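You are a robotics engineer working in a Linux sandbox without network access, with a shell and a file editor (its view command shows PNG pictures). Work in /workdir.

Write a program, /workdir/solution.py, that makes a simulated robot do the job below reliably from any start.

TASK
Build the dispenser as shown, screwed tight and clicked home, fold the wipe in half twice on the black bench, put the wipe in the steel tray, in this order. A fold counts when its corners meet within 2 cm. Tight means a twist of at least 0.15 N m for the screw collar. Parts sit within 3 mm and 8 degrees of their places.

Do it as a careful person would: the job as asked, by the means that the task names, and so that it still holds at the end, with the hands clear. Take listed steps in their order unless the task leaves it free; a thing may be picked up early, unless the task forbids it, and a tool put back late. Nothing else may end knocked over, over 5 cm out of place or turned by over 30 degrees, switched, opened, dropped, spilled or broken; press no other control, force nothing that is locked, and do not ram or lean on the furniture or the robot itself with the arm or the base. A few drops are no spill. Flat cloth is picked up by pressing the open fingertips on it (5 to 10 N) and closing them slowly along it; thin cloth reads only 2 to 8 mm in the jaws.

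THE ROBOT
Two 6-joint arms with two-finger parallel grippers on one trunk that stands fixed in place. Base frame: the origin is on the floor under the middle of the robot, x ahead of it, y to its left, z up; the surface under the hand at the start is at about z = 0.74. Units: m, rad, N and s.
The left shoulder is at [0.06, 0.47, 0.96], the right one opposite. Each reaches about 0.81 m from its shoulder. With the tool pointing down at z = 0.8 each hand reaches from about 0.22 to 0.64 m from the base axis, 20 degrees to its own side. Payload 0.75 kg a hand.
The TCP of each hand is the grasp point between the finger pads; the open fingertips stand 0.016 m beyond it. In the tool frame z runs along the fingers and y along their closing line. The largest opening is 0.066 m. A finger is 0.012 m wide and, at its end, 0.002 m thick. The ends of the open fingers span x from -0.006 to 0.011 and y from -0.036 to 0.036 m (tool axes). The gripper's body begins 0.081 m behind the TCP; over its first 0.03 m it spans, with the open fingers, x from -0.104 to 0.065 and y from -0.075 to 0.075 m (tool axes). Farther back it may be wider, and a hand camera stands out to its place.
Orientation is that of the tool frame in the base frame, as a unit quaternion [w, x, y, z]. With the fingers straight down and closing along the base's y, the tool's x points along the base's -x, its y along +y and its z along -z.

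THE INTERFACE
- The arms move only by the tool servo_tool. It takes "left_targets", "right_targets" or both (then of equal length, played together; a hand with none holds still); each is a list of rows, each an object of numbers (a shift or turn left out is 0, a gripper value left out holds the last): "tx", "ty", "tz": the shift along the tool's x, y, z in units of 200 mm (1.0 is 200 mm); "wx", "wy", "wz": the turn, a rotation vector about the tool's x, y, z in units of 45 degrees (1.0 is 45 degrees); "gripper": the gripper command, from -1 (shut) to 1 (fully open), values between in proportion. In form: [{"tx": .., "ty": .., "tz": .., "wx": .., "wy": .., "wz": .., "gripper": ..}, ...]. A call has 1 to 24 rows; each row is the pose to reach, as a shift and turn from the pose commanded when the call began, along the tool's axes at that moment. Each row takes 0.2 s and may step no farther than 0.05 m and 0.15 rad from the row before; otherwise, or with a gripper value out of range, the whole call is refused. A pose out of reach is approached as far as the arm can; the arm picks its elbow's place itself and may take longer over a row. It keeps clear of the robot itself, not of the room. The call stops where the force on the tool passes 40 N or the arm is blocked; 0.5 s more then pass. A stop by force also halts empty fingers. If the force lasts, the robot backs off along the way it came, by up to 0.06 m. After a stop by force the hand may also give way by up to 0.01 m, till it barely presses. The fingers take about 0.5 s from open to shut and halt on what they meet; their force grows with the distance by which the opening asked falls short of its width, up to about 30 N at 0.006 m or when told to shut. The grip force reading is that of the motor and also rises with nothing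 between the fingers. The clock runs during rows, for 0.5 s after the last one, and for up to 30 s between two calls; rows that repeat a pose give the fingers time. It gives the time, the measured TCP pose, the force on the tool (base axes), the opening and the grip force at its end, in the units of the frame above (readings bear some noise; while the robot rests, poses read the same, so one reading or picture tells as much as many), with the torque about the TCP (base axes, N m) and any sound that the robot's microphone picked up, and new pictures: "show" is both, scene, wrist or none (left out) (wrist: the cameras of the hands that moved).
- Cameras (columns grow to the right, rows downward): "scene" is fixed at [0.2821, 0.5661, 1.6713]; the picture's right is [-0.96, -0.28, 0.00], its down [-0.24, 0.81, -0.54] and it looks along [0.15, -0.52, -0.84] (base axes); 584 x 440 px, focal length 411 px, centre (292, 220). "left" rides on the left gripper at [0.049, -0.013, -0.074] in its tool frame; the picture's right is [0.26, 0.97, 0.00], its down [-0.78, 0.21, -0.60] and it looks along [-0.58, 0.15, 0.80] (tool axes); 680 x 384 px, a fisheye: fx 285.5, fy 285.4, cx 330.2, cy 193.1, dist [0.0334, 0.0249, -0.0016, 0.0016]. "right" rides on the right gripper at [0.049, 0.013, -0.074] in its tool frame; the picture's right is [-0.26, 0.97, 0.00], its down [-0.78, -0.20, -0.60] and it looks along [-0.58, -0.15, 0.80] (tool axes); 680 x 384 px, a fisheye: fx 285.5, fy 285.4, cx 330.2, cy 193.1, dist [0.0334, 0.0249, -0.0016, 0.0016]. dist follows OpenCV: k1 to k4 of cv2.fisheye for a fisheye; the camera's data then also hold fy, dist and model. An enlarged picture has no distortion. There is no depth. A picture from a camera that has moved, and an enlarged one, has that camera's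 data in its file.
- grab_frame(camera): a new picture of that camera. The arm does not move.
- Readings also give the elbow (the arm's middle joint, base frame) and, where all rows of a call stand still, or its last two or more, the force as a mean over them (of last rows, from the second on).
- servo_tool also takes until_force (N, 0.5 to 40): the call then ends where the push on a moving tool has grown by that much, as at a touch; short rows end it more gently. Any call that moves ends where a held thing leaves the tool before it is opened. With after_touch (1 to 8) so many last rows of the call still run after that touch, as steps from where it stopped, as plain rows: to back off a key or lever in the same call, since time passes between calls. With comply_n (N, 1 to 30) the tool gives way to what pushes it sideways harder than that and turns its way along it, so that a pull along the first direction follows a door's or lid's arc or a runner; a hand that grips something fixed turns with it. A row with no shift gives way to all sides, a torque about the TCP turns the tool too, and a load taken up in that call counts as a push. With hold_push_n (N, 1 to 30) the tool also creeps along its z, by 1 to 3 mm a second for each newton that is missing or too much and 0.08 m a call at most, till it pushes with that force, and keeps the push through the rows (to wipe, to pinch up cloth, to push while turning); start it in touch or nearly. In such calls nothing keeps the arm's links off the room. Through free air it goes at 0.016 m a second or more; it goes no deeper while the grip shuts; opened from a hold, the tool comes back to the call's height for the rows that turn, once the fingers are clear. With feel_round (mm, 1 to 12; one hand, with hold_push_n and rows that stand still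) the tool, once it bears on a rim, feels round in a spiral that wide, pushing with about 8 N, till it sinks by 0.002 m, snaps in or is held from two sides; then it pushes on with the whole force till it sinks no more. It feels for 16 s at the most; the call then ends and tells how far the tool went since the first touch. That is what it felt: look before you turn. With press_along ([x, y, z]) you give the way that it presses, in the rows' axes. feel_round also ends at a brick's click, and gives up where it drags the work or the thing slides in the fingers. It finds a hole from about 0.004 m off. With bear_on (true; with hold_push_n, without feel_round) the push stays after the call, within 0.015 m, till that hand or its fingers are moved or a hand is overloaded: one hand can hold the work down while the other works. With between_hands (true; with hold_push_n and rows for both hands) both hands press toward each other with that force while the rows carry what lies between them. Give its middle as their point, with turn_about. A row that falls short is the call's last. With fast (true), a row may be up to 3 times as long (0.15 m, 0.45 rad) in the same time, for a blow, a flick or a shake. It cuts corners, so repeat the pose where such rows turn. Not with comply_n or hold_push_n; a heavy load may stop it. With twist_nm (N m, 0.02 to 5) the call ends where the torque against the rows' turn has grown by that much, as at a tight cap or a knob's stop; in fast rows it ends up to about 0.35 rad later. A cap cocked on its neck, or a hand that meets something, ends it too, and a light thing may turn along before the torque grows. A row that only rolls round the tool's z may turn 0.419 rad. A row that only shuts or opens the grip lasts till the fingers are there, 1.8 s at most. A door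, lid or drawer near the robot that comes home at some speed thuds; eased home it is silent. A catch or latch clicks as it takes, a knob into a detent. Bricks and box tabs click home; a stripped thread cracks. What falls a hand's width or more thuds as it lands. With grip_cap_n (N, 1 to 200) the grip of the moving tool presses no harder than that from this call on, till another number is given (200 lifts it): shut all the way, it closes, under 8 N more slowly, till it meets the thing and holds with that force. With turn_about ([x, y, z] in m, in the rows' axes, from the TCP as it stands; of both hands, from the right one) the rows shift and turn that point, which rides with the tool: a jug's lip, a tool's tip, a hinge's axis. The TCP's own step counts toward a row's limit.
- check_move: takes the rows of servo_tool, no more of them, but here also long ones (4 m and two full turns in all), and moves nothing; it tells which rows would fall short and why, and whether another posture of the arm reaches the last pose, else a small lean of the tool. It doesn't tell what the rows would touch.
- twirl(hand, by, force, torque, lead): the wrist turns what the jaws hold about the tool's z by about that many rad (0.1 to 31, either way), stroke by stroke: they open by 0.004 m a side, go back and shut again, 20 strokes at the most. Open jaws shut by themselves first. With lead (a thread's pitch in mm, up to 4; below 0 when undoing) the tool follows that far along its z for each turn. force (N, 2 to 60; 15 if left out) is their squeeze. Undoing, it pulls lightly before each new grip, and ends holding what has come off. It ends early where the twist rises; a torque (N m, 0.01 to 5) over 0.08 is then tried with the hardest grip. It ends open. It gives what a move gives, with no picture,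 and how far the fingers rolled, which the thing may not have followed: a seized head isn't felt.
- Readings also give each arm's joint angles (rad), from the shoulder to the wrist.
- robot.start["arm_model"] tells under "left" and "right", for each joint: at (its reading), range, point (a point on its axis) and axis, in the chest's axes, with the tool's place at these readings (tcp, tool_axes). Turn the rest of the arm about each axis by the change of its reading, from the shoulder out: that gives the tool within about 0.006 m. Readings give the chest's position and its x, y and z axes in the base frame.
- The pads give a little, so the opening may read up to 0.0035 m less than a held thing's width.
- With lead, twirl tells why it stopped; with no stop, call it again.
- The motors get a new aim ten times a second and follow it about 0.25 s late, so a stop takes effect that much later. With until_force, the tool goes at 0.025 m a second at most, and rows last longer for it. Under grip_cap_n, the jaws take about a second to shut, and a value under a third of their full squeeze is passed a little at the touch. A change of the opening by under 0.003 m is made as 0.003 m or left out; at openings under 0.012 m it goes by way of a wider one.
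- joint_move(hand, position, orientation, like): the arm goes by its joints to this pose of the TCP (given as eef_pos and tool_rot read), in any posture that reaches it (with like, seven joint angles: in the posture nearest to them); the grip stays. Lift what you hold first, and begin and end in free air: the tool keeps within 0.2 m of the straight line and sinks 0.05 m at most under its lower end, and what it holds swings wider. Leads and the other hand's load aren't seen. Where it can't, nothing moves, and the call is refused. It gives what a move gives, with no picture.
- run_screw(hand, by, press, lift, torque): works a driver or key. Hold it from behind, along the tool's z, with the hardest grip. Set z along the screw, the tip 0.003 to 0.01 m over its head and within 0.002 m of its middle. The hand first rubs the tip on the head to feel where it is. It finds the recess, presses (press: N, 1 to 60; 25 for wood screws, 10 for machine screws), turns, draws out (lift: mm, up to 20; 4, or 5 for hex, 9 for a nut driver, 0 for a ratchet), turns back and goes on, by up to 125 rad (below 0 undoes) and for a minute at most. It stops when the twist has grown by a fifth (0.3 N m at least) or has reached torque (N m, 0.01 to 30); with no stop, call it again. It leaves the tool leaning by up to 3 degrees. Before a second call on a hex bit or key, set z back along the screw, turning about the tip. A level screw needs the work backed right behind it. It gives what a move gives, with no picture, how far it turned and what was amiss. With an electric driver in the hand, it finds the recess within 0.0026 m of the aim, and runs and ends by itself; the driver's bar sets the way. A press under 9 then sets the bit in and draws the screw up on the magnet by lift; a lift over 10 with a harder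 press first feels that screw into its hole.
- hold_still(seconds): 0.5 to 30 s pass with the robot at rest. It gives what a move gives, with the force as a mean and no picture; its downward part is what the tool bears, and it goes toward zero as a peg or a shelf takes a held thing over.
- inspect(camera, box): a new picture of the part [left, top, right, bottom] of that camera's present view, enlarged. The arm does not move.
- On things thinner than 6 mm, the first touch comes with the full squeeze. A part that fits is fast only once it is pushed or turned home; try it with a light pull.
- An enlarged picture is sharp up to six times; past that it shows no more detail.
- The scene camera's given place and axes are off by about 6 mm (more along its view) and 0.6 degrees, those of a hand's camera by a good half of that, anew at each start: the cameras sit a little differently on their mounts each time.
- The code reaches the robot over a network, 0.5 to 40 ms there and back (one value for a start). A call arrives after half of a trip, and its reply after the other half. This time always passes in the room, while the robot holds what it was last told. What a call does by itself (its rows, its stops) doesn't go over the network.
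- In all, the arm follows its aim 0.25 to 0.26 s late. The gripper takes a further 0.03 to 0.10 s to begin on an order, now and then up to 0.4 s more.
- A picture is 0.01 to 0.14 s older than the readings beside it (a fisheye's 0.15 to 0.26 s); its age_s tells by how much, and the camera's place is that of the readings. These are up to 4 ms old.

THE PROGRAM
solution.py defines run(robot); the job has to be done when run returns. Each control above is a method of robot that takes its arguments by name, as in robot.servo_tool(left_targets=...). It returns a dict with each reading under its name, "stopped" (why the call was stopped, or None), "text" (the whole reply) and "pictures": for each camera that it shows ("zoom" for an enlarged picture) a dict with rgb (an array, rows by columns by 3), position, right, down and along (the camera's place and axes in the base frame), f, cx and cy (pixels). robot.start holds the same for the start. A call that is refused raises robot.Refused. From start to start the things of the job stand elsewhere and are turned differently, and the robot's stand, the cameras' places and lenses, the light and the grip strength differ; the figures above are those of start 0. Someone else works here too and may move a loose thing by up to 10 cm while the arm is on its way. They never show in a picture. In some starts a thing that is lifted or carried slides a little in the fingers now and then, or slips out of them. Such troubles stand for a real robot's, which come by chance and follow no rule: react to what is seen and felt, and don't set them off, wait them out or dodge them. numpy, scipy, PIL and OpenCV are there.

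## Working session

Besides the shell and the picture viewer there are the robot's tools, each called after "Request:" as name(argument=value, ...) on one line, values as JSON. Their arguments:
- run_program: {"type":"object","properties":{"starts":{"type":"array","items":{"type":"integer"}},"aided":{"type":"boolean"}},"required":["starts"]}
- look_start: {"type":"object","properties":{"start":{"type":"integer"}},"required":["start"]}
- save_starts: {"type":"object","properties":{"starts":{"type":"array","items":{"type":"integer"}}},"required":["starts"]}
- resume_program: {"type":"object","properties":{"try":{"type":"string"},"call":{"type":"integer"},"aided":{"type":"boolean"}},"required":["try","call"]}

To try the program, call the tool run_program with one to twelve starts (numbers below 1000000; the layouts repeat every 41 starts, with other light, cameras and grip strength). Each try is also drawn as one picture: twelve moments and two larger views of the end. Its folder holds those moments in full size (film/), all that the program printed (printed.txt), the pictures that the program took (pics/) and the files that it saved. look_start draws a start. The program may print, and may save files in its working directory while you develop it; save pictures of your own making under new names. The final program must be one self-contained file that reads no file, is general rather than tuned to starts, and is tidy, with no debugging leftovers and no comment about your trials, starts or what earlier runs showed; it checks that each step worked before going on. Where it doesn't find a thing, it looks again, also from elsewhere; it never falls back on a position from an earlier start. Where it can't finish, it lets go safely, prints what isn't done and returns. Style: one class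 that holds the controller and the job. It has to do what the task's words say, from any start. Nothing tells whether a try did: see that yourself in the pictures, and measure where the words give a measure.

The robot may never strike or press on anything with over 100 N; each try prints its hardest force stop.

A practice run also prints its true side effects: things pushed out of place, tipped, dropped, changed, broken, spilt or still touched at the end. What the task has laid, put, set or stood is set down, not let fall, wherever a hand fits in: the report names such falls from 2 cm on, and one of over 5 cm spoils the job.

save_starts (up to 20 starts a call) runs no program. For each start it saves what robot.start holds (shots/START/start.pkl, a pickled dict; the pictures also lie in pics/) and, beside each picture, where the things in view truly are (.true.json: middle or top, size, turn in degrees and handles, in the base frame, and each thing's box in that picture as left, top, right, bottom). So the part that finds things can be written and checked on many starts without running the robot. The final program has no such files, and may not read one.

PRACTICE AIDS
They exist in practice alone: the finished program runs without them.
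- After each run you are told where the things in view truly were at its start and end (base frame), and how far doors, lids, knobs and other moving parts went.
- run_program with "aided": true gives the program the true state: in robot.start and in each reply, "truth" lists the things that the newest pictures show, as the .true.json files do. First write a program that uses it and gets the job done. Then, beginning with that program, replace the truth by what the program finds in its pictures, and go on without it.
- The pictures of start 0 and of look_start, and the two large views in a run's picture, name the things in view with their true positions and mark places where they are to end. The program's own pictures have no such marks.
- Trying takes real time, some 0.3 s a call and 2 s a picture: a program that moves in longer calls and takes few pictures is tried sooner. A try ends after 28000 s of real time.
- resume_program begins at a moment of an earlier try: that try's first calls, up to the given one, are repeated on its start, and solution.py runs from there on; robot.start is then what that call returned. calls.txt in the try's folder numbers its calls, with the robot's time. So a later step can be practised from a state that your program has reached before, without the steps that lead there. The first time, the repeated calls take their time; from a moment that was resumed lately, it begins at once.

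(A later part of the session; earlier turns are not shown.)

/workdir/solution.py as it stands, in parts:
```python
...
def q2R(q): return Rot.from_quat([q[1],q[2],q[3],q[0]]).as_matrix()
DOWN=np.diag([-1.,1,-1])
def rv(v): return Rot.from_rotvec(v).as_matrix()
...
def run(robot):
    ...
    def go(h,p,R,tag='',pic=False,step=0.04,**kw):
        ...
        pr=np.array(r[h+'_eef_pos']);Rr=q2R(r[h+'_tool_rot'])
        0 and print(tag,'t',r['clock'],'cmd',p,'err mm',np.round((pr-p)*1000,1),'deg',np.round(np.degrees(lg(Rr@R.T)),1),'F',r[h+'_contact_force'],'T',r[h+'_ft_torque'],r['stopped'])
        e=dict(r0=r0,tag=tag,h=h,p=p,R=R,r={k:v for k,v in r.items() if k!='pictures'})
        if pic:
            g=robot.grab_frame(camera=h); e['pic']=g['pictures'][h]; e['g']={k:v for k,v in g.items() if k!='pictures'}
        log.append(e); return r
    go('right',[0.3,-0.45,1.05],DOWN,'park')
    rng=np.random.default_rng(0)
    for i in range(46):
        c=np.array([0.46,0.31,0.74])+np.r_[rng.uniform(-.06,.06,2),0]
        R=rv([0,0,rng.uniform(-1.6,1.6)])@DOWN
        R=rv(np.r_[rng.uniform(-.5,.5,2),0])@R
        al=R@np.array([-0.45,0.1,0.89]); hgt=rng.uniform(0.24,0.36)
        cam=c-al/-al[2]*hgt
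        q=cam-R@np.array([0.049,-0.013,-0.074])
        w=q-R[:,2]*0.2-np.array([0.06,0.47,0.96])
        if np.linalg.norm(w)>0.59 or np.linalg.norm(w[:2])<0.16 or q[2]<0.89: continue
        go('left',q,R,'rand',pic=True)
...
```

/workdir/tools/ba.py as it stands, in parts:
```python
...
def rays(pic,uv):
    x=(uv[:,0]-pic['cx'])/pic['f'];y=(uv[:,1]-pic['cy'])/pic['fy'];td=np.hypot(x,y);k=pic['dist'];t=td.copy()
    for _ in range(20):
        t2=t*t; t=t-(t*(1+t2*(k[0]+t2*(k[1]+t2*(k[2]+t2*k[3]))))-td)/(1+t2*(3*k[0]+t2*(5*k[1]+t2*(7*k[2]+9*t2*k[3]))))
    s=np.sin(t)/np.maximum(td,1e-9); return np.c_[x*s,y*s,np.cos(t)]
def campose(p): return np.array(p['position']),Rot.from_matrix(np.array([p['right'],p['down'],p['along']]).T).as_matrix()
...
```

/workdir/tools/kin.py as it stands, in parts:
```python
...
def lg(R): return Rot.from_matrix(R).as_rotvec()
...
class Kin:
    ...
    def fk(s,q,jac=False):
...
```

View /workdir/tmp/a.png

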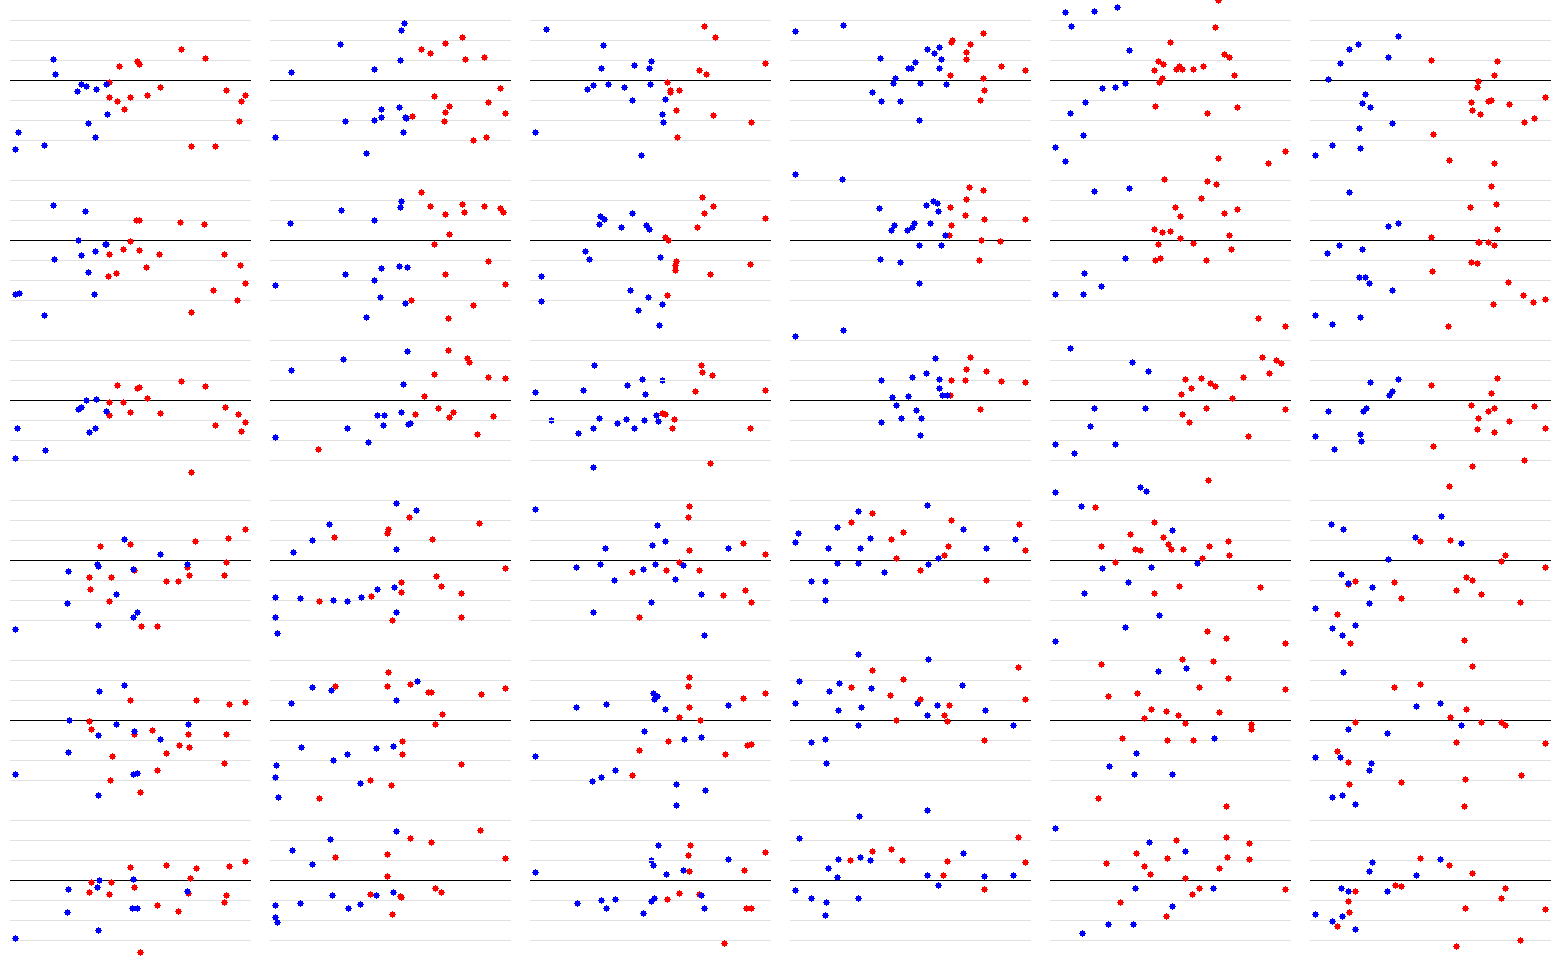

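```bash
cd /workdir; cat > tmp/an4.py <<'EOF'
import sys,pickle; sys.path.insert(0,'tools')
from kin import *
import cv2
im=np.full((6*160,6*260,3),255,np.uint8)
sk=lambda v:np.cross(v,-np.eye(3))
for n,d in enumerate(['004_start0','004_start41','004_start82']):
  st=pickle.load(open(f'runs/{d}/start.pkl','rb'))
  K=Kin(st['arm_model']['left'],np.array([0,0,0.96]))
  L=pickle.load(open(f'runs/{d}/ba.pkl','rb'))
  rows=[];S=[];Q=[];D=[];G=[];FK=[]
  for a,e in zip(L,L[1:]):
    if e['cnt']<35:continue
    p,R,Jm,P=K.fk(e['q'],True);FK.append(np.r_[p-e['p'],lg(R@e['R'].T)])
    err=np.r_[e['pt']-e['p'],lg(e['Rt']@e['R'].T)]
    dd=np.r_[e['pc']-a['pc'],lg(e['Rc']@a['Rc'].T)];nn=max(np.linalg.norm(dd[:3])/0.04,np.linalg.norm(dd[3:])/0.13)
    v=np.linalg.solve(Jm,dd/nn)
    Z=np.zeros((3,3));M=np.block([[R,Z],[Z,R]]);c=p-[0.45,0.33,0.75]
    B=np.block([[np.eye(3),-sk(c),c[:,None]],[Z,np.eye(3),Z[:,:1]]])
    A=Jm[3:].T; masses=[(2,(P[1]+P[2])/2,0.8),(3,(P[2]+P[4])/2,0.75),(6,p-R[:,2]*0.12,0.8)]
    g=np.array([sum(m*A[j]@np.cross(c-P[j],[0,0,-9.81]) for k,c,m in masses if j<k) for j in range(6)])
    g[5]=R[2,1]
    rows.append((err,Jm,M,Jm*np.sign(v),(Jm*g)[:,1:6],Jm*(e['q']-[0.5,.3,1.5,0,1.4,.5]),B,(Jm*np.sign(g))[:,3:6],np.hstack([Jm*np.sin(e['q']),Jm*np.cos(e['q'])])));S.append(v);Q.append(e['q']);G.append(g)
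  print('fk',np.mean(FK,0)*1000,np.std(FK,0)*1000)
  W=np.array([1,1,1,.25,.25,.25])*1000
  for name,sel in[('base',[1,2,6]),('+back',[1,2,6,3]),('+grav',[1,2,6,4]),('+grav+sg',[1,2,6,4,7]),('+back+grav+sg',[1,2,6,4,7,3]),('all',[1,2,6,4,7,3,8])]:
    A=np.vstack([np.hstack([r[k] for k in sel])*W[:,None] for r in rows]);b=np.concatenate([r[0]*W for r in rows])
    w=np.ones(len(b))
    for _ in range(5):
        x=np.linalg.solve(A.T@(A*w[:,None])+np.eye(A.shape[1])*400,A.T@(b*w));res=b-A@x;w=1/(1+(res/1.5)**2)
    res=res.reshape(-1,6)
    print(name,np.round(np.median(np.abs(res),0)*1.48,2),np.round(x*1000).astype(int))
    if name=='base': D=np.array([np.linalg.solve(r[1],e/W) for r,e in zip(rows,res)])*1000
  S=np.array(S);Q=np.array(G)
  for j in range(6):
    for r,X in enumerate((S,Q)):
        y0=(r*3+n)*160+80
        x=X[:,j];lo,hi=x.min(),x.max()+1e-9;f=lambda v:int(j*260+15+(v-lo)/(hi-lo)*230)
        for y in range(-15,16,5):cv2.line(im,(j*260+10,y0-y*4),(j*260+250,y0-y*4),(225,225,225) if y else (0,0,0))
        for k in range(len(x)):cv2.circle(im,(f(x[k]),int(y0-D[k,j]*4)),3,(0,0,255) if S[k,j]>0 else (255,0,0),-1)
cv2.imwrite('tmp/a.png',im)
ims=[cv2.imread(f'shots/{s}/pics/000_left.png')[80:220,170:470] for s in range(12)]
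for i in ims: cv2.drawMarker(i,(68,36),(0,255,255),0,5);cv2.drawMarker(i,(242,79),(0,255,255),0,5)
cv2.imwrite('tmp/b.png',np.vstack([np.hstack(ims[i:i+4]) for i in(0,4,8)]))
EOF
python3 tmp/an4.py
```

```text
fk [ 0.0272 -0.0319  0.0664 -0.1528 -0.0876 -0.0243] [0.2186 0.2489 0.3522 0.891  1.0982 1.3664]
base [0.6  0.33 0.6  0.42 0.54 0.32] [  0   1  -1  -4  -6  14   3   3  -4   0  -2 -14  -2   0   3 -23   4   0   4]
+back [0.6  0.36 0.55 0.42 0.5  0.29] [  1   1  -2  -4  -5  14   3   3  -4   0  -2 -14  -3   0   3 -23   4   0   3   0   0   0   0   0   0]
+grav [0.63 0.42 0.65 0.37 0.58 0.31] [  1   3  -5  -4  -6  14   3   3  -4   0  -2 -14  -3   0   4 -23   4   0   4   0   1   0  -2   0]
+grav+sg [0.62 0.42 0.64 0.41 0.56 0.34] [  1   3  -5  -4  -6  14   3   3  -4   0  -2 -14  -3   0   4 -23   4   0   4   0   1  -1  -2  -1   0   0   0]
+back+grav+sg [0.53 0.42 0.6  0.39 0.52 0.29] [  1   3  -7  -4  -6  14   3   3  -4   0  -2 -14  -3   0   4 -23   4   0   3   0   1   0   0   0   0   0   0   0   0   0   0   0   0]
all [0.46 0.37 0.58 0.33 0.45 0.2 ] [ -1  23 -21  -5  -6  14   3   3  -4   0  -2 -14  -3   1   4 -23   5   2   3  -5   5   0  -5   0   0   0   0   0   0   0   0   0   0   1  25   3   1  -2   0   4   1  -1   1   0  -1]
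fk [ 0.0536 -0.0497 -0.0264  0.0418 -0.1709  0.0079] [0.2423 0.3022 0.3045 0.9541 1.062  0.9716]
base [0.57 0.59 0.39 0.45 0.48 0.41] [  0   3  -2  -5  -6   8   3   1  -5  -8   1  -8  -1  -2   4 -27   7   1   2]
+back [0.56 0.45 0.45 0.39 0.39 0.37] [  0   3  -3  -5  -6   8   3   1  -5  -8   0  -8  -1  -2   4 -28   7   1   0   0   0   1   0   0   0]
+grav [0.56 0.6  0.39 0.39 0.46 0.4 ] [  0   4  -2  -5  -7   8   2   1  -4  -8   1  -8  -1  -2   5 -28   6   1   2   0   0   0   2   0]
+grav+sg [0.53 0.6  0.4  0.41 0.45 0.41] [  0   4  -1  -5  -6   8   3   1  -4  -8   1  -8  -1  -2   5 -28   6   1   2   0   0   0   5   2   0   0  -1]
+back+grav+sg [0.53 0.49 0.44 0.42 0.41 0.38] [  0   5  -5  -5  -6   8   3   1  -4  -8   0  -8  -1  -2   5 -28   7   1   1   0   1   0   5   3   0  -1  -1   0   0   1   0   0   1]
all [0.46 0.51 0.41 0.37 0.41 0.31] [ -1  18 -14  -1 -15   9   3   1  -5  -9   0  -9  -2  -1   5 -27   8   2   1  -3   4   4  -3   5   0   0  -1   0   0   1   0   0   0  -1  13   0   4   6   0   4   0   0  -4   3  -2]
fk [-0.0518  0.0498 -0.0535  0.0213  0.1172  0.1067] [0.2482 0.2611 0.254  1.2445 1.1046 1.1387]
base [0.56 0.43 0.61 0.38 0.51 0.22] [  0   0   1  -3  -7  11  -2  -1   3   1   1 -11  -1  -2   3 -21   3   1   6]
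+back [0.55 0.49 0.68 0.35 0.56 0.22] [  0   0   1  -3  -6  11  -2  -1   3   1   1 -11  -1  -2   3 -21   3   1   5   0   0   0   0   0   0]
+grav [0.5  0.4  0.57 0.44 0.58 0.19] [  0   1   5  -3  -7  11  -2  -1   3   1   1 -11  -1  -2   4 -22   1   1   6   0  -1   5   2  -1]
+grav+sg [0.52 0.41 0.57 0.41 0.58 0.2 ] [  0   1   6  -4  -7  11  -2  -1   3   1   1 -11  -1  -2   4 -22   1   1   6   0  -1   6   0   0   0   0   0]
+back+grav+sg [0.61 0.42 0.6  0.38 0.54 0.2 ] [  0   0   8  -3  -6  11  -2  -1   3   1   1 -11  -1  -2   4 -22   1   1   6   0  -2   9   1   1  -1   0   0   0   0   0   1   0   0]
all [0.44 0.39 0.43 0.47 0.47 0.31] [ -3  15   7 -12 -14  11  -2  -1   3   1   1 -11   0  -1   4 -22   1   3   5  -2  -3  13   8   0  -1   1   0   0   0   0   1   0   0   4  12   3   0   9   1   4  -5   0  10  -2   0]
```

View /workdir/tmp/b.png

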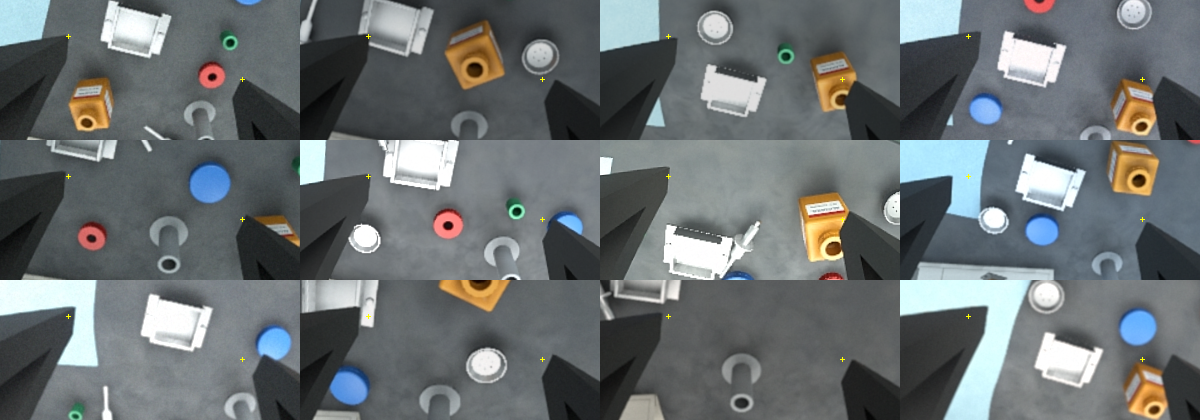

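```bash
cd /workdir; cat > tmp/an5.py <<'EOF'
import sys,pickle,json,cv2; sys.path.insert(0,'tools')
from ba import *
for s in range(20):
    st=pickle.load(open(f'shots/{s}/start.pkl','rb'));T={}
    for c in ['scene','left','right']:
        for t in json.load(open(f'shots/{s}/pics/000_{c}.true.json'))['things']: T[t['name']]=t
    o='%2d'%s
    for h in('left','right'):
        pic=st['pictures'][h];p,R=campose(pic)
        hsv=cv2.cvtColor(pic['rgb'],cv2.COLOR_RGB2HSV);H,S,V=[hsv[...,k].astype(int) for k in range(3)];o+=' '+h[0]
        for name,m in[('dust cover',(H>100)&(H<118)&(S>120)),('screw collar',((H<6)|(H>172))&(S>110)),('travel lock sleeve',(H>65)&(H<88)&(S>110))]:
            X=np.array(T[name]['centre']);d=R.T@(X-p);dist=np.linalg.norm(d);d/=dist
            for c in cv2.findContours((m&(V>45)).astype(np.uint8),cv2.RETR_EXTERNAL,cv2.CHAIN_APPROX_NONE)[0]:
                M=cv2.moments(cv2.convexHull(c))
                if M['m00']<0.8*np.pi*(T[name]['size'][0]/2/dist*285)**2:continue
                r=rays(pic,np.array([[M['m10']/M['m00'],M['m01']/M['m00']]]))[0]
                if r@d>np.cos(0.15): o+=' (%.1f %.1f)'%tuple(np.degrees(r-d)[:2])
    Rt=q2R(st['left_tool_rot']);pic=st['pictures']['left'];sc=st['pictures']['scene']
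    print(o,'|',np.round(Rt.T@(pic['position']-st['left_eef_pos'])*1000),pic['f'],'| scene',np.round(sc['position'],2),sc['f'],sc['rgb'].shape[:2],sc.get('dist'))
EOF
python3 tmp/an5.py
python3 - <<'EOF'
s=open('/workdir/solution.py').read()
a=s.index("    rng=np")
s=s[:a]+'''    T={t['name']:t for t in s['truth']}
    items=[(n,np.array(T[n]['centre'])) for n in ['dispenser bottle','dispenser pump','pump stand','screw collar','travel lock sleeve','dust cover','pump dish']]+[('nest',np.array([0.465,0.25,0.75]))]
    shots=[]
    def zoom(n,c,size):
        r=log[-1]['r'];Rt=q2R(r['left_tool_rot']);cam=np.array(r['left_eef_pos'])+Rt@np.array([0.051,-0.010,-0.077])
        Rc=Rt@np.array([[0.26,0.97,0],[-0.78,0.21,-0.6],[-0.58,0.15,0.8]]).T
        d=Rc.T@(c-cam);l=np.linalg.norm(d);th=np.arccos(d[2]/l);uv=np.array([330,193])+285.5*th*d[:2]/np.hypot(*d[:2]);h=size/l*285.5
        z=robot.inspect(camera='left',box=[float(uv[0]-h),float(uv[1]-h),float(uv[0]+h),float(uv[1]+h)])
        pz=z['pictures']['zoom'];print(n,z['text'],uv,h,{k:v for k,v in pz.items() if k!='rgb'},pz['rgb'].shape,Rc[:,2])
        shots.append(dict(name=n,pic=pz,r=r))
    for n,c in items:
        for yaw,tilt in[(0,0),(1.3,0),(-1.3,0),(0,-0.5),(0.3,0.45)]:
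            R=rv([0,0,yaw])@rv([0,tilt,0])@DOWN
            al=R@np.array([-0.55,0.14,0.82]);cam=c-al*(0.2 if n in('dispenser bottle','pump stand') else 0.17)
            q=cam-R@np.array([0.049,-0.013,-0.074])
            near=min(np.linalg.norm(q[:2]-T[k]['centre'][:2]) for k in('dispenser bottle','pump stand'))
            zmin=0.85 if near<0.10 else 0.79
            if q[2]<zmin:q=q-al*(zmin-q[2])/-al[2]
            w=q-R[:,2]*0.2-np.array([0.06,0.47,0.96])
            if np.linalg.norm(w)>0.59 or np.linalg.norm(w[:2])<0.2: continue
            go('left',np.r_[C['left'][0][:2],0.9],C['left'][1]);go('left',np.r_[q[:2],0.9],R);go('left',q,R)
            zoom(n,c,{'dispenser bottle':.062,'dispenser pump':.062,'pump stand':.055,'nest':.06,'travel lock sleeve':.024}.get(n,.036))
    go('left',np.r_[C['left'][0][:2],0.9],C['left'][1]);go('left',[0.38,0.03,0.86],DOWN)
    for g in(1,0.5,0,-0.5,-1):
        r=robot.servo_tool(left_targets=[dict(gripper=g)]*4,show='wrist');print(g,r['left_grip_width'],r['left_gripper_force'],r['clock'])
        shots.append(dict(name='fingers',pic=r['pictures']['left'],r={k:v for k,v in r.items() if k!='pictures'}))
    pickle.dump(shots,open('shots.pkl','wb'))
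'''
open('/workdir/solution.py','w').write(s)
EOF
```

```text
 0 l (-0.5 0.3) (-1.0 -0.2) (-0.9 -0.0) r (-0.6 -0.9) (-0.9 -1.0) | [ 48. -13. -73.] 285.5 | scene [0.28 0.57 1.67] 411.1 (440, 584) None
 1 l (3.8 2.9) r (-0.8 -2.0) | [ 49. -14. -73.] 285.5 | scene [-0.75  0.81  1.94] 604.4 (440, 584) None
 2 l (0.8 0.0) (1.5 1.0) r (-0.7 -0.6) | [ 49. -12. -73.] 285.5 | scene [-0.2   1.12  2.18] 604.4 (440, 584) None
 3 l (0.1 -0.1) (0.9 0.5) (1.0 0.2) r (0.2 0.9) (0.5 0.5) | [ 48. -13. -73.] 285.5 | scene [0.3  0.91 1.4 ] 438.7 (440, 584) None
 4 l (1.3 -0.0) (1.1 -0.6) (1.2 0.5) r | [ 48. -13. -73.] 285.5 | scene [-0.41  1.23  1.98] 604.4 (440, 584) None
 5 l (-0.7 2.1) r (0.0 -4.9) | [ 48. -14. -73.] 285.5 | scene [-0.12  1.11  1.61] 604.4 (440, 584) None
 6 l r (0.0 -3.8) | [ 49. -12. -73.] 285.5 | scene [ 0.4  -0.47  1.83] 389.6 (440, 584) None
 7 l (-0.5 -0.4) (1.3 1.3) (1.4 0.8) r (-1.7 -0.8) (-2.0 -0.9) | [ 48. -13. -73.] 285.5 | scene [-0.29  0.46  1.39] 574.5 (440, 584) None
 8 l (1.6 1.1) (0.8 2.0) (1.8 2.3) r (1.9 3.0) | [ 48. -13. -73.] 285.5 | scene [0.24 0.9  1.45] 519.6 (440, 584) None
 9 l (-0.1 -0.5) (-0.9 -0.6) r (-0.0 0.0) | [ 48. -14. -72.] 285.5 | scene [-0.21  0.86  1.81] 604.4 (440, 584) None
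10 l (-1.0 -0.6) r (0.3 0.5) | [ 48. -14. -73.] 285.5 | scene [-0.24  0.54  2.  ] 604.4 (440, 584) None
11 l (2.7 3.3) (2.7 4.2) r (-0.5 4.1) (-1.0 4.0) | [ 49. -14. -73.] 285.5 | scene [0.1  0.94 1.79] 604.4 (440, 584) None
12 l (-0.7 0.2) (0.2 1.1) r (-0.2 0.0) | [ 49. -13. -73.] 285.5 | scene [-0.04  1.18  1.59] 604.4 (440, 584) None
13 l (1.5 -2.1) (1.5 -2.0) r (0.6 -2.1) | [ 49. -13. -73.] 285.5 | scene [0.25 0.73 1.83] 503.7 (440, 584) None
14 l r (-0.8 0.1) | [ 48. -14. -73.] 285.5 | scene [-0.02  0.72  1.96] 604.4 (440, 584) None
15 l (-2.3 -0.7) (-2.7 -1.7) (-2.9 -1.4) r (-0.5 2.8) | [ 49. -13. -73.] 285.5 | scene [0.25 1.15 1.68] 604.4 (440, 584) None
16 l (0.7 0.9) r (1.4 1.4) | [ 48. -14. -73.] 285.5 | scene [0.19 0.92 1.46] 498.1 (440, 584) None
17 l (-0.6 -0.8) (-0.6 -0.9) r (0.7 -2.0) | [ 49. -13. -73.] 285.5 | scene [0.24 0.78 1.46] 564.6 (440, 584) None
18 l (-0.4 0.6) (-0.4 0.4) r (-1.3 -1.8) | [ 49. -12. -73.] 285.5 | scene [-0.01  1.14  1.59] 604.4 (440, 584) None
19 l (-0.4 -1.2) (-0.8 -1.4) r (-0.8 -1.3) | [ 49. -12. -73.] 285.5 | scene [-0.06  0.98  1.67] 604.4 (440, 584) None
```

Request:
run_program(starts=[0], aided=true)

```text
start 0: the program ran to its end; ended at 277 s after 249 calls; force stops 0; side effects: none; picture: runs/005_start0/film.png
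truly, at the start (base frame, m): dispenser bottle middle [0.59, 0.209, 0.783], turned -68.0 degrees; dispenser pump middle [0.66, 0.358, 0.752], turned 157.0 degrees; travel lock sleeve middle [0.44, 0.381, 0.752], turned -84.0 degrees; screw collar middle [0.506, 0.38, 0.747], turned -166.0 degrees; pump dish middle [0.322, 0.244, 0.75], turned 137.0 degrees; dust cover middle [0.355, 0.378, 0.747], turned -147.0 degrees; wipe middle [0.456, -0.036, 0.74], its own corners [[0.306, 0.127, 0.741], [0.294, -0.175, 0.741], [0.597, -0.193, 0.741], [0.609, 0.11, 0.741]], 100% lying open; black bench top [0.602, 0.0, 0.74], turned -90.0 degrees; tray top [0.46, -0.335, 0.744], turned -90.0 degrees; steel tray middle [0.46, -0.335, 0.751], turned -90.0 degrees; pump stand middle [0.585, 0.39, 0.779], turned -90.0 degrees
truly, at the end (base frame, m): dispenser bottle middle [0.59, 0.209, 0.783], turned -68.0 degrees; dispenser pump middle [0.66, 0.358, 0.752], turned 157.0 degrees; travel lock sleeve middle [0.44, 0.381, 0.752], turned -84.0 degrees; screw collar middle [0.506, 0.38, 0.747], turned -166.0 degrees; pump dish middle [0.322, 0.244, 0.75], turned 137.0 degrees; dust cover middle [0.355, 0.378, 0.747], turned -147.0 degrees; wipe middle [0.456, -0.036, 0.74], its own corners [[0.306, 0.127, 0.741], [0.294, -0.175, 0.741], [0.597, -0.193, 0.741], [0.609, 0.11, 0.741]], 100% lying open; black bench top [0.602, 0.0, 0.74], turned -90.0 degrees; tray top [0.46, -0.335, 0.744], turned -90.0 degrees; steel tray middle [0.46, -0.335, 0.751], turned -90.0 degrees; pump stand middle [0.585, 0.39, 0.779], turned -90.0 degrees
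, 0.8421]), 'right': array([-0.2185,  0.9668, -0.1324]), 'down': array([0.3796, 0.2092, 0.9012]), 'along': array([ 0.899 ,  0.1467, -0.4128]), 'f': 1672.6, 'cx': 335.4, 'cy': 540.5, 'age_s': 0.225} (680, 680, 3) [ 0.9007  0.1432 -0.4089]
pump dish 6.00 times; it has an f, cx and cy of its own [329.0008 176.0493] 54.96804748397648 {'position': array([0.3091, 0.2115, 0.9289]), 'right': array([-0.5055,  0.8573,  0.0976]), 'down': array([0.8523, 0.4784, 0.2113]), 'along': array([ 0.1345,  0.19  , -0.9726]), 'f': 1712.0, 'cx': 347.2, 'cy': 447.0, 'age_s': 0.219} (680, 680, 3) [ 0.1388  0.1893 -0.9715]
nest 3.29 times; it has an f, cx and cy of its own [326.4017 164.2643] 94.2206914652348 {'position': array([0.3764, 0.2253, 0.9007]), 'right': array([-0.2636,  0.9646, -0.0073]), 'down': array([0.7666, 0.214 , 0.6054]), 'along': array([ 0.5855,  0.154 , -0.7959]), 'f': 940.7, 'cx': 354.6, 'cy': 449.4, 'age_s': 0.241} (680, 680, 3) [ 0.5871  0.1503 -0.7948]
nest 3.39 times; it has an f, cx and cy of its own [330.1875 170.9122] 92.51003057508467 {'position': array([0.467 , 0.1535, 0.9029]), 'right': array([-0.9999,  0.0129, -0.0113]), 'down': array([0.0037, 0.8062, 0.5918]), 'along': array([ 0.0167,  0.5916, -0.806 ]), 'f': 966.9, 'cx': 339.9, 'cy': 425.6, 'age_s': 0.245} (680, 680, 3) [ 0.0181  0.5945 -0.8032]
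nest 3.29 times; it has an f, cx and cy of its own [321.6099 162.0197] 93.97038292743507 {'position': array([0.4197, 0.3305, 0.9016]), 'right': array([0.8645, 0.5025, 0.0093]), 'down': array([ 0.3938, -0.6886,  0.6089]), 'along': array([ 0.3124, -0.5227, -0.7932]), 'f': 940.1, 'cx': 373.2, 'cy': 458.1, 'age_s': 0.228} (680, 680, 3) [ 0.3096 -0.5252 -0.792 ]
nest 3.34 times; it has an f, cx and cy of its own [332.7345 159.4868] 92.71520710127909 {'position': array([0.3141, 0.222 , 0.8441]), 'right': array([-0.223 ,  0.966 , -0.1308]), 'down': array([0.3847, 0.2105, 0.8987]), 'along': array([ 0.8957,  0.1501, -0.4186]), 'f': 953.6, 'cx': 330.1, 'cy': 468.6, 'age_s': 0.243} (680, 680, 3) [ 0.8966  0.1475 -0.4162]
nest 3.41 times; it has an f, cx and cy of its own [327.7953 176.9337] 92.30340785854045 {'position': array([0.4523, 0.2176, 0.9273]), 'right': array([-0.5042,  0.8574,  0.1034]), 'down': array([0.854 , 0.4773, 0.2068]), 'along': array([ 0.128 ,  0.1925, -0.9729]), 'f': 973.8, 'cx': 349.2, 'cy': 402.8, 'age_s': 0.236} (680, 680, 3) [ 0.1328  0.1914 -0.9719]
1 0.0659 0.0 270.7
0.5 0.05 0.1 272.3
0 0.0331 0.2 273.8
-0.5 0.0158 0.0 275.1
-1 0.0 23.1 276.6
```

```bash
cd /workdir; python3 - <<'EOF'
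import pickle,cv2,numpy as np
S=pickle.load(open('runs/005_start0/shots.pkl','rb'))
ims=[]
for i,s in enumerate(S):
    if s['name']=='fingers':continue
    im=cv2.resize(s['pic']['rgb'][...,::-1],(225,225),interpolation=cv2.INTER_AREA).copy();cv2.putText(im,str(i),(3,14),0,0.5,(0,255,255));ims.append(im)
while len(ims)%8:ims.append(ims[0]*0)
cv2.imwrite('tmp/a.png',np.vstack([np.hstack(ims[i:i+8]) for i in range(0,len(ims),8)]))
EOF
cp runs/004_start0/solution.py solution.py
python3 - <<'EOF'
s=open('/workdir/solution.py').read()
s=s.replace("c=np.array([0.46,0.31,0.74])","c=np.array([t for t in s['truth'] if t['name']=='black bench'][0]['top'])+[-0.14,0.31,0]").replace("range(46)","range(56)").replace("rng.uniform(-.06,.06,2)","rng.uniform(-.09,.09,2)")
open('/workdir/solution.py','w').write(s)
EOF
```

```text
(no output)
```

View /workdir/tmp/a.png

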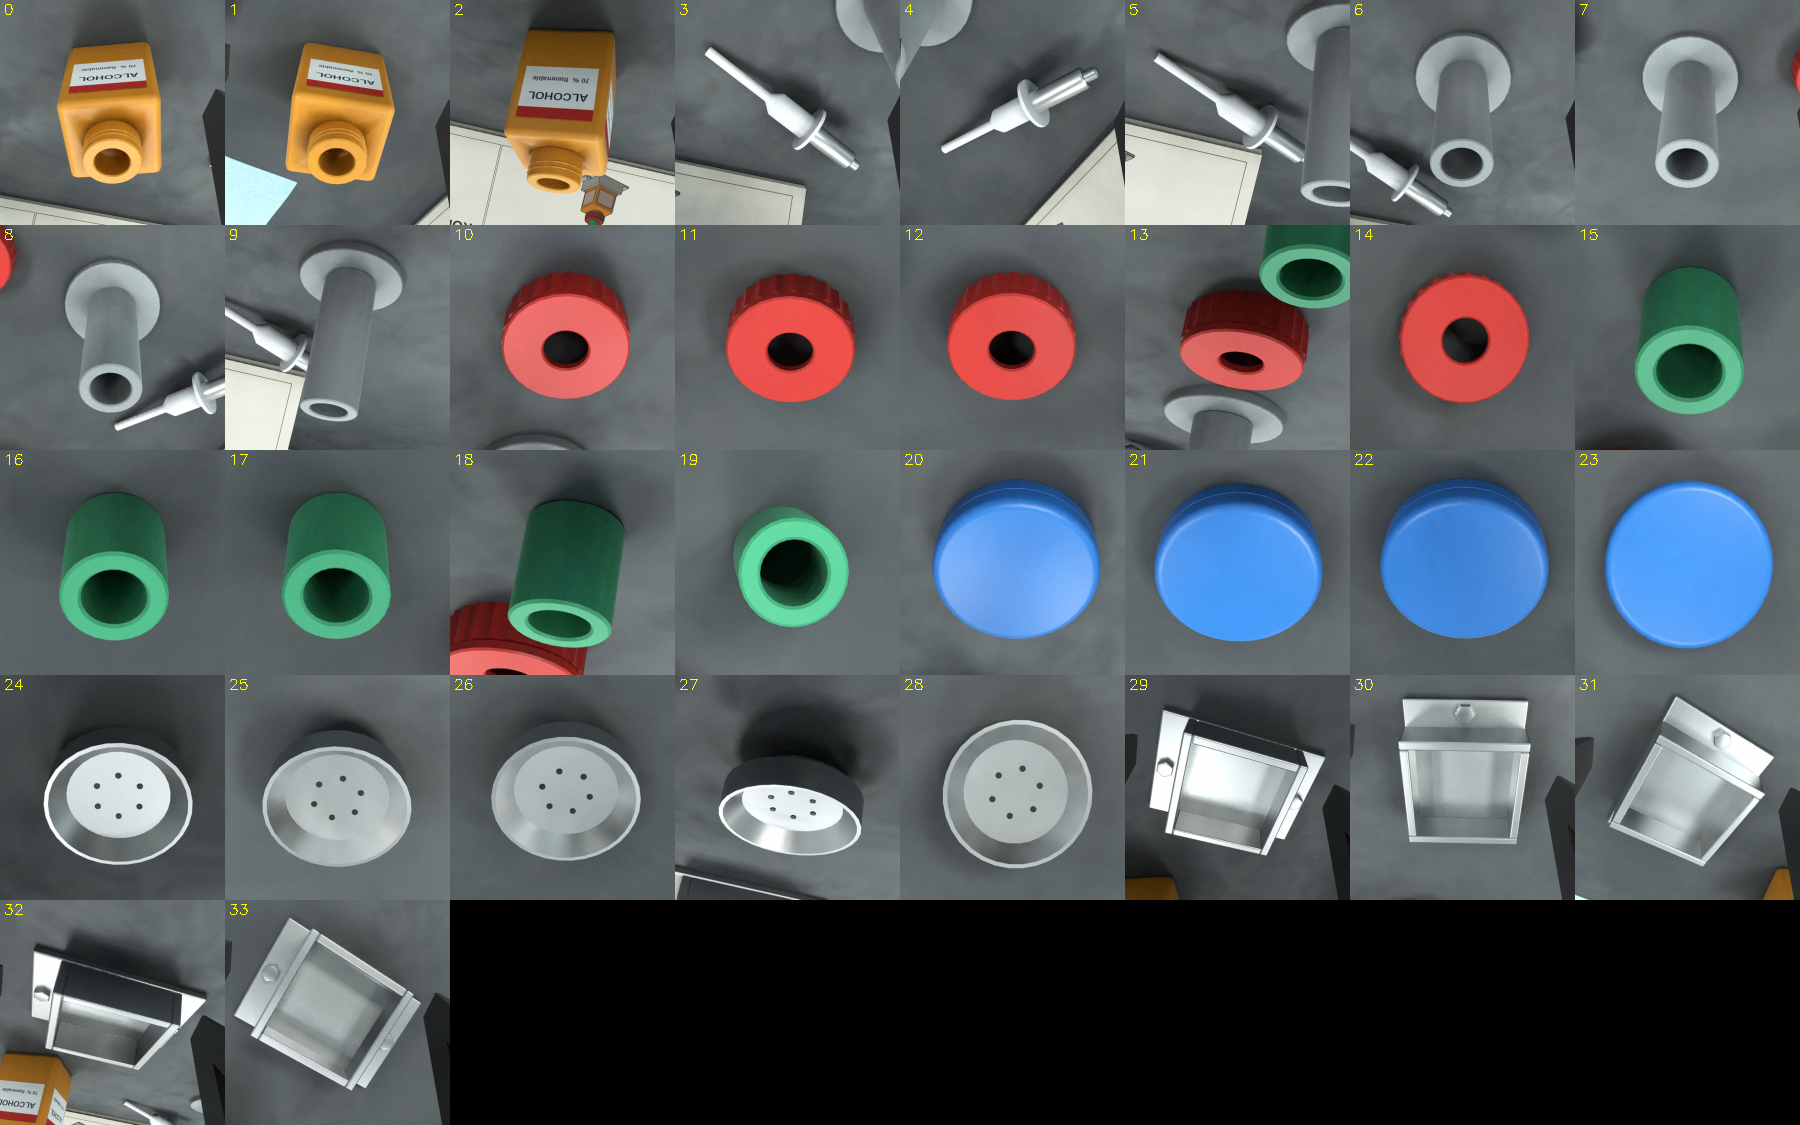

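Request:
run_program(starts=[8,11,15], aided=true)

```text
start 8: the program ran to its end; ended at 179 s after 140 calls; force stops 0; side effects: none; picture: runs/006_start8/film.png
truly, at the start (base frame, m): dispenser bottle middle [0.318, 0.523, 0.783], turned 151.0 degrees; dispenser pump middle [0.603, 0.219, 0.752], turned 102.0 degrees; travel lock sleeve middle [0.605, 0.166, 0.752], turned 161.0 degrees; screw collar middle [0.308, 0.219, 0.747], turned 142.0 degrees; pump dish middle [0.623, 0.351, 0.75], turned -85.0 degrees; dust cover middle [0.41, 0.448, 0.747], turned 9.0 degrees; wipe middle [0.386, 0.023, 0.74], its own corners [[0.211, 0.16, 0.741], [0.248, -0.14, 0.741], [0.551, -0.109, 0.741], [0.513, 0.192, 0.741]], 100% lying open; black bench top [0.552, 0.05, 0.74], turned -90.0 degrees; tray top [0.41, -0.285, 0.744], turned -90.0 degrees; steel tray middle [0.41, -0.285, 0.751], turned -90.0 degrees; pump stand middle [0.535, 0.44, 0.779], turned -90.0 degrees
truly, at the end (base frame, m): dispenser bottle middle [0.318, 0.523, 0.783], turned 151.0 degrees; dispenser pump middle [0.603, 0.219, 0.752], turned 102.0 degrees; travel lock sleeve middle [0.605, 0.166, 0.752], turned 161.0 degrees; screw collar middle [0.308, 0.219, 0.747], turned 142.0 degrees; pump dish middle [0.623, 0.351, 0.75], turned -85.0 degrees; dust cover middle [0.41, 0.448, 0.747], turned 9.0 degrees; wipe middle [0.386, 0.023, 0.74], its own corners [[0.211, 0.16, 0.741], [0.248, -0.14, 0.741], [0.551, -0.109, 0.741], [0.513, 0.192, 0.741]], 100% lying open; black bench top [0.552, 0.05, 0.74], turned -90.0 degrees; tray top [0.41, -0.285, 0.744], turned -90.0 degrees; pump stand middle [0.535, 0.44, 0.779], turned -90.0 degrees; steel tray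 middle [0.41, -0.285, 0.751], turned -90.0 degrees

start 11: the program ran to its end; ended at 176 s after 137 calls; force stops 0; side effects: none; picture: runs/006_start11/film.png
truly, at the start (base frame, m): dispenser bottle middle [0.411, 0.273, 0.783], turned 89.0 degrees; dispenser pump middle [0.558, 0.361, 0.752], turned -143.0 degrees; travel lock sleeve middle [0.418, 0.402, 0.752], turned 121.0 degrees; screw collar middle [0.262, 0.328, 0.747], turned 177.0 degrees; pump dish middle [0.326, 0.084, 0.75], turned 161.0 degrees; dust cover middle [0.329, 0.224, 0.747], turned -159.0 degrees; wipe middle [0.466, -0.102, 0.74], its own corners [[0.312, 0.058, 0.741], [0.307, -0.245, 0.741], [0.611, -0.255, 0.741], [0.615, 0.047, 0.741]], 100% lying open; black bench top [0.552, -0.1, 0.74], turned -90.0 degrees; tray top [0.41, -0.435, 0.744], turned -90.0 degrees; steel tray middle [0.41, -0.435, 0.751], turned -90.0 degrees; pump stand middle [0.535, 0.29, 0.779], turned -90.0 degrees
truly, at the end (base frame, m): dispenser bottle middle [0.411, 0.273, 0.783], turned 89.0 degrees; dispenser pump middle [0.558, 0.361, 0.752], turned -143.0 degrees; travel lock sleeve middle [0.418, 0.402, 0.752], turned 121.0 degrees; screw collar middle [0.262, 0.328, 0.747], turned 177.0 degrees; pump dish middle [0.326, 0.084, 0.75], turned 161.0 degrees; dust cover middle [0.329, 0.224, 0.747], turned -159.0 degrees; wipe middle [0.466, -0.102, 0.74], its own corners [[0.312, 0.058, 0.741], [0.307, -0.245, 0.741], [0.611, -0.255, 0.741], [0.615, 0.047, 0.741]], 100% lying open; black bench top [0.552, -0.1, 0.74], turned -90.0 degrees; tray top [0.41, -0.435, 0.744], turned -90.0 degrees; pump stand middle [0.535, 0.29, 0.779], turned -90.0 degrees; steel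 tray middle [0.41, -0.435, 0.751], turned -90.0 degrees; dispenser leaflet middle [0.754, 0.162, 0.873], turned -97.0 degrees

start 15: the program ran to its end; ended at 177 s after 137 calls; force stops 0; side effects: none; picture: runs/006_start15/film.png
truly, at the start (base frame, m): dispenser bottle middle [0.579, 0.497, 0.783], turned 72.0 degrees; dispenser pump middle [0.358, 0.175, 0.752], turned -93.0 degrees; travel lock sleeve middle [0.395, 0.313, 0.752], turned 155.0 degrees; screw collar middle [0.314, 0.348, 0.747], turned 137.0 degrees; pump dish middle [0.576, 0.187, 0.75], turned -76.0 degrees; dust cover middle [0.688, 0.386, 0.747], turned -114.0 degrees; wipe middle [0.466, -0.054, 0.74], its own corners [[0.3, 0.093, 0.741], [0.319, -0.209, 0.741], [0.622, -0.195, 0.741], [0.603, 0.107, 0.741]], 100% lying open; black bench top [0.602, 0.0, 0.74], turned -90.0 degrees; steel tray middle [0.46, -0.335, 0.751], turned -90.0 degrees; pump stand middle [0.585, 0.39, 0.779], turned -90.0 degrees
truly, at the end (base frame, m): dispenser bottle middle [0.579, 0.497, 0.783], turned 72.0 degrees; dispenser pump middle [0.358, 0.175, 0.752], turned -93.0 degrees; travel lock sleeve middle [0.395, 0.313, 0.752], turned 155.0 degrees; screw collar middle [0.314, 0.348, 0.747], turned 137.0 degrees; pump dish middle [0.576, 0.187, 0.75], turned -76.0 degrees; dust cover middle [0.688, 0.386, 0.747], turned -114.0 degrees; wipe middle [0.466, -0.054, 0.74], its own corners [[0.3, 0.093, 0.741], [0.319, -0.209, 0.741], [0.622, -0.195, 0.741], [0.603, 0.107, 0.741]], 100% lying open; black bench top [0.602, 0.0, 0.74], turned -90.0 degrees; tray top [0.46, -0.335, 0.744], turned -90.0 degrees; pump stand middle [0.585, 0.39, 0.779], turned -90.0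 degrees; steel tray middle [0.46, -0.335, 0.751], turned -90.0 degrees
```

```bash
cd /workdir; sed -i "s/X=np.array(T\[name\]\['centre'\]);d=R.T/X=np.array(T[name]['centre'])-[0,0,0.005*('bottle' in name)];d=R.T/; s/np.cos(0.15)/np.cos(0.2)/" tools/ba.py; for d in runs/006*; do OMP_NUM_THREADS=1 python3 tools/ba.py $d q & done; wait; sed -i "s/\['004_start0','004_start41','004_start82'\]/['006_start8','006_start11','006_start15']/" tmp/an4.py; python3 tmp/an4.py
```

```text
tracks 635 obs 3376 med 0.23744430664925245 anchor med 0.559081457212162 108
tracks 672 obs 3716 med 0.22405194392553693 anchor med 0.40697362693661443 105
tracks 563 obs 2914 med 0.2618443336117884 anchor med 0.46159512963174265 95
fk [ 0.0724 -0.0027  0.035  -0.1223 -0.1302  0.4513] [0.2485 0.2302 0.2586 1.028  1.2061 0.8821]
base [0.58 0.39 0.84 0.33 0.69 0.25] [ -7  -6  -7  44  27 -26  -5  -1   4   6  -2  26   2   3  -2   0   8   6   1]
+back [0.56 0.36 0.72 0.31 0.77 0.26] [ -7  -6  -7  43  27 -26  -5  -1   3   6  -2  26   2   3  -2  -1   8   6   1   0   0   0   0   0   0]
+grav [0.57 0.46 0.94 0.36 0.79 0.23] [ -8  -5  -3  44  28 -26  -5  -1   3   6  -3  26   1   4  -3   0  10   6   1   0  -2  -3  -4   0]
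+grav+sg [0.58 0.46 0.91 0.32 0.7  0.26] [ -8  -4  -3  44  27 -26  -5  -1   3   6  -3  26   1   4  -3   0  10   6   1   0  -2  -1  -6  -1   0   0   1]
+back+grav+sg [0.55 0.43 0.74 0.27 0.82 0.25] [ -7  -5   0  43  28 -26  -5  -1   3   6  -3  26   1   4  -3   0  10   6   1   0  -2  -3  -5  -1   0   0   1   0   0  -1   0   0   0]
all [0.49 0.49 0.89 0.25 0.78 0.19] [ -9  -3   3  44  27 -26  -5  -1   3   6  -3  26   2   4  -3   0  10   7   5  -2  -3   9  -4   2   0   0   0   0   0   0   0   0   0  -1   3   3   7  -4  -1   3   3   5  -1   1  -2]
fk [-0.04    0.0028 -0.0406 -0.1572 -0.1694 -0.0939] [0.2857 0.2505 0.3113 1.1884 1.1793 1.2788]
base [0.74 0.53 1.24 0.3  0.71 0.34] [ -6  -1  -5  48 -38  21  -5  -4   2   3   1 -21  -8   6   2  -9  -7   5   0]
+back [0.64 0.53 1.13 0.3  0.65 0.37] [ -6  -2  -5  48 -37  22  -5  -4   2   3   1 -22  -8   6   2  -8  -7   5   1   0   0  -1   0   0   0]
+grav [0.69 0.57 0.96 0.33 0.88 0.33] [ -6   1   3  48 -37  21  -5  -4   3   3   1 -21  -7   5   3 -11 -10   5   0   0  -3   9   3  -4]
+grav+sg [0.72 0.59 0.96 0.34 0.79 0.31] [ -6   1   3  48 -36  21  -5  -4   3   3   2 -21  -7   5   3 -11 -10   5   0   0  -3   8   4  -1   0   0  -1]
+back+grav+sg [0.63 0.61 0.84 0.3  0.99 0.34] [ -6   0   5  48 -36  21  -5  -4   3   3   1 -21  -7   5   3 -10  -9   5   1   0  -3   6   5  -1   0   0  -1   0   0  -1   0   0   0]
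all [0.52 0.52 0.79 0.37 0.72 0.31] [ -6  -4   9  28 -37  21  -5  -4   4   3   2 -21  -8   5   4 -11 -10   5  -4   1  -6   4  20   1   0   0  -1   0   0   0   0   0   0   3   1   1  -3   6   0  -3   0  -6  21  -8   1]
fk [ 0.0141 -0.1012 -0.0451  0.0496  0.0423  0.3363] [0.2619 0.2833 0.2921 1.1104 1.3579 1.1697]
base [0.42 0.37 0.54 0.19 0.29 0.31] [  6  -3   5 -35  20  10  -5   2   6  -8   2 -10   5  -3   1   6   1  -6   2]
+back [0.43 0.33 0.53 0.17 0.28 0.24] [  6  -2   5 -35  20  10  -5   2   6  -8   2 -10   6  -3   1   5   1  -6   2   0   0   0   0   0   0]
+grav [0.42 0.4  0.41 0.2  0.36 0.28] [  6  -1  11 -35  20  10  -5   2   6  -8   2 -10   6  -3   2   5  -1  -6   2   0  -2   5   5   0]
+grav+sg [0.39 0.4  0.41 0.2  0.36 0.29] [  6  -1  11 -35  20  10  -5   2   6  -8   2 -10   6  -3   2   5  -1  -6   2   0  -2   7   6   0   0   0   0]
+back+grav+sg [0.35 0.43 0.39 0.2  0.29 0.25] [  6  -2  12 -35  20  10  -5   2   6  -8   2 -10   6  -3   2   5  -1  -6   2   0  -2   8   8   1   0   0   0   0   0   0   0   0   0]
all [0.41 0.39 0.29 0.19 0.34 0.17] [  6   4  14 -31  12  11  -5   2   6  -7   3 -11   7  -3   2   4  -1  -5   5  -2  -2   6  12   0   0   0   0   0   0   0   0   0   0  -2  10   0  -1   5   0   1   5   4  -4   0   0]
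```

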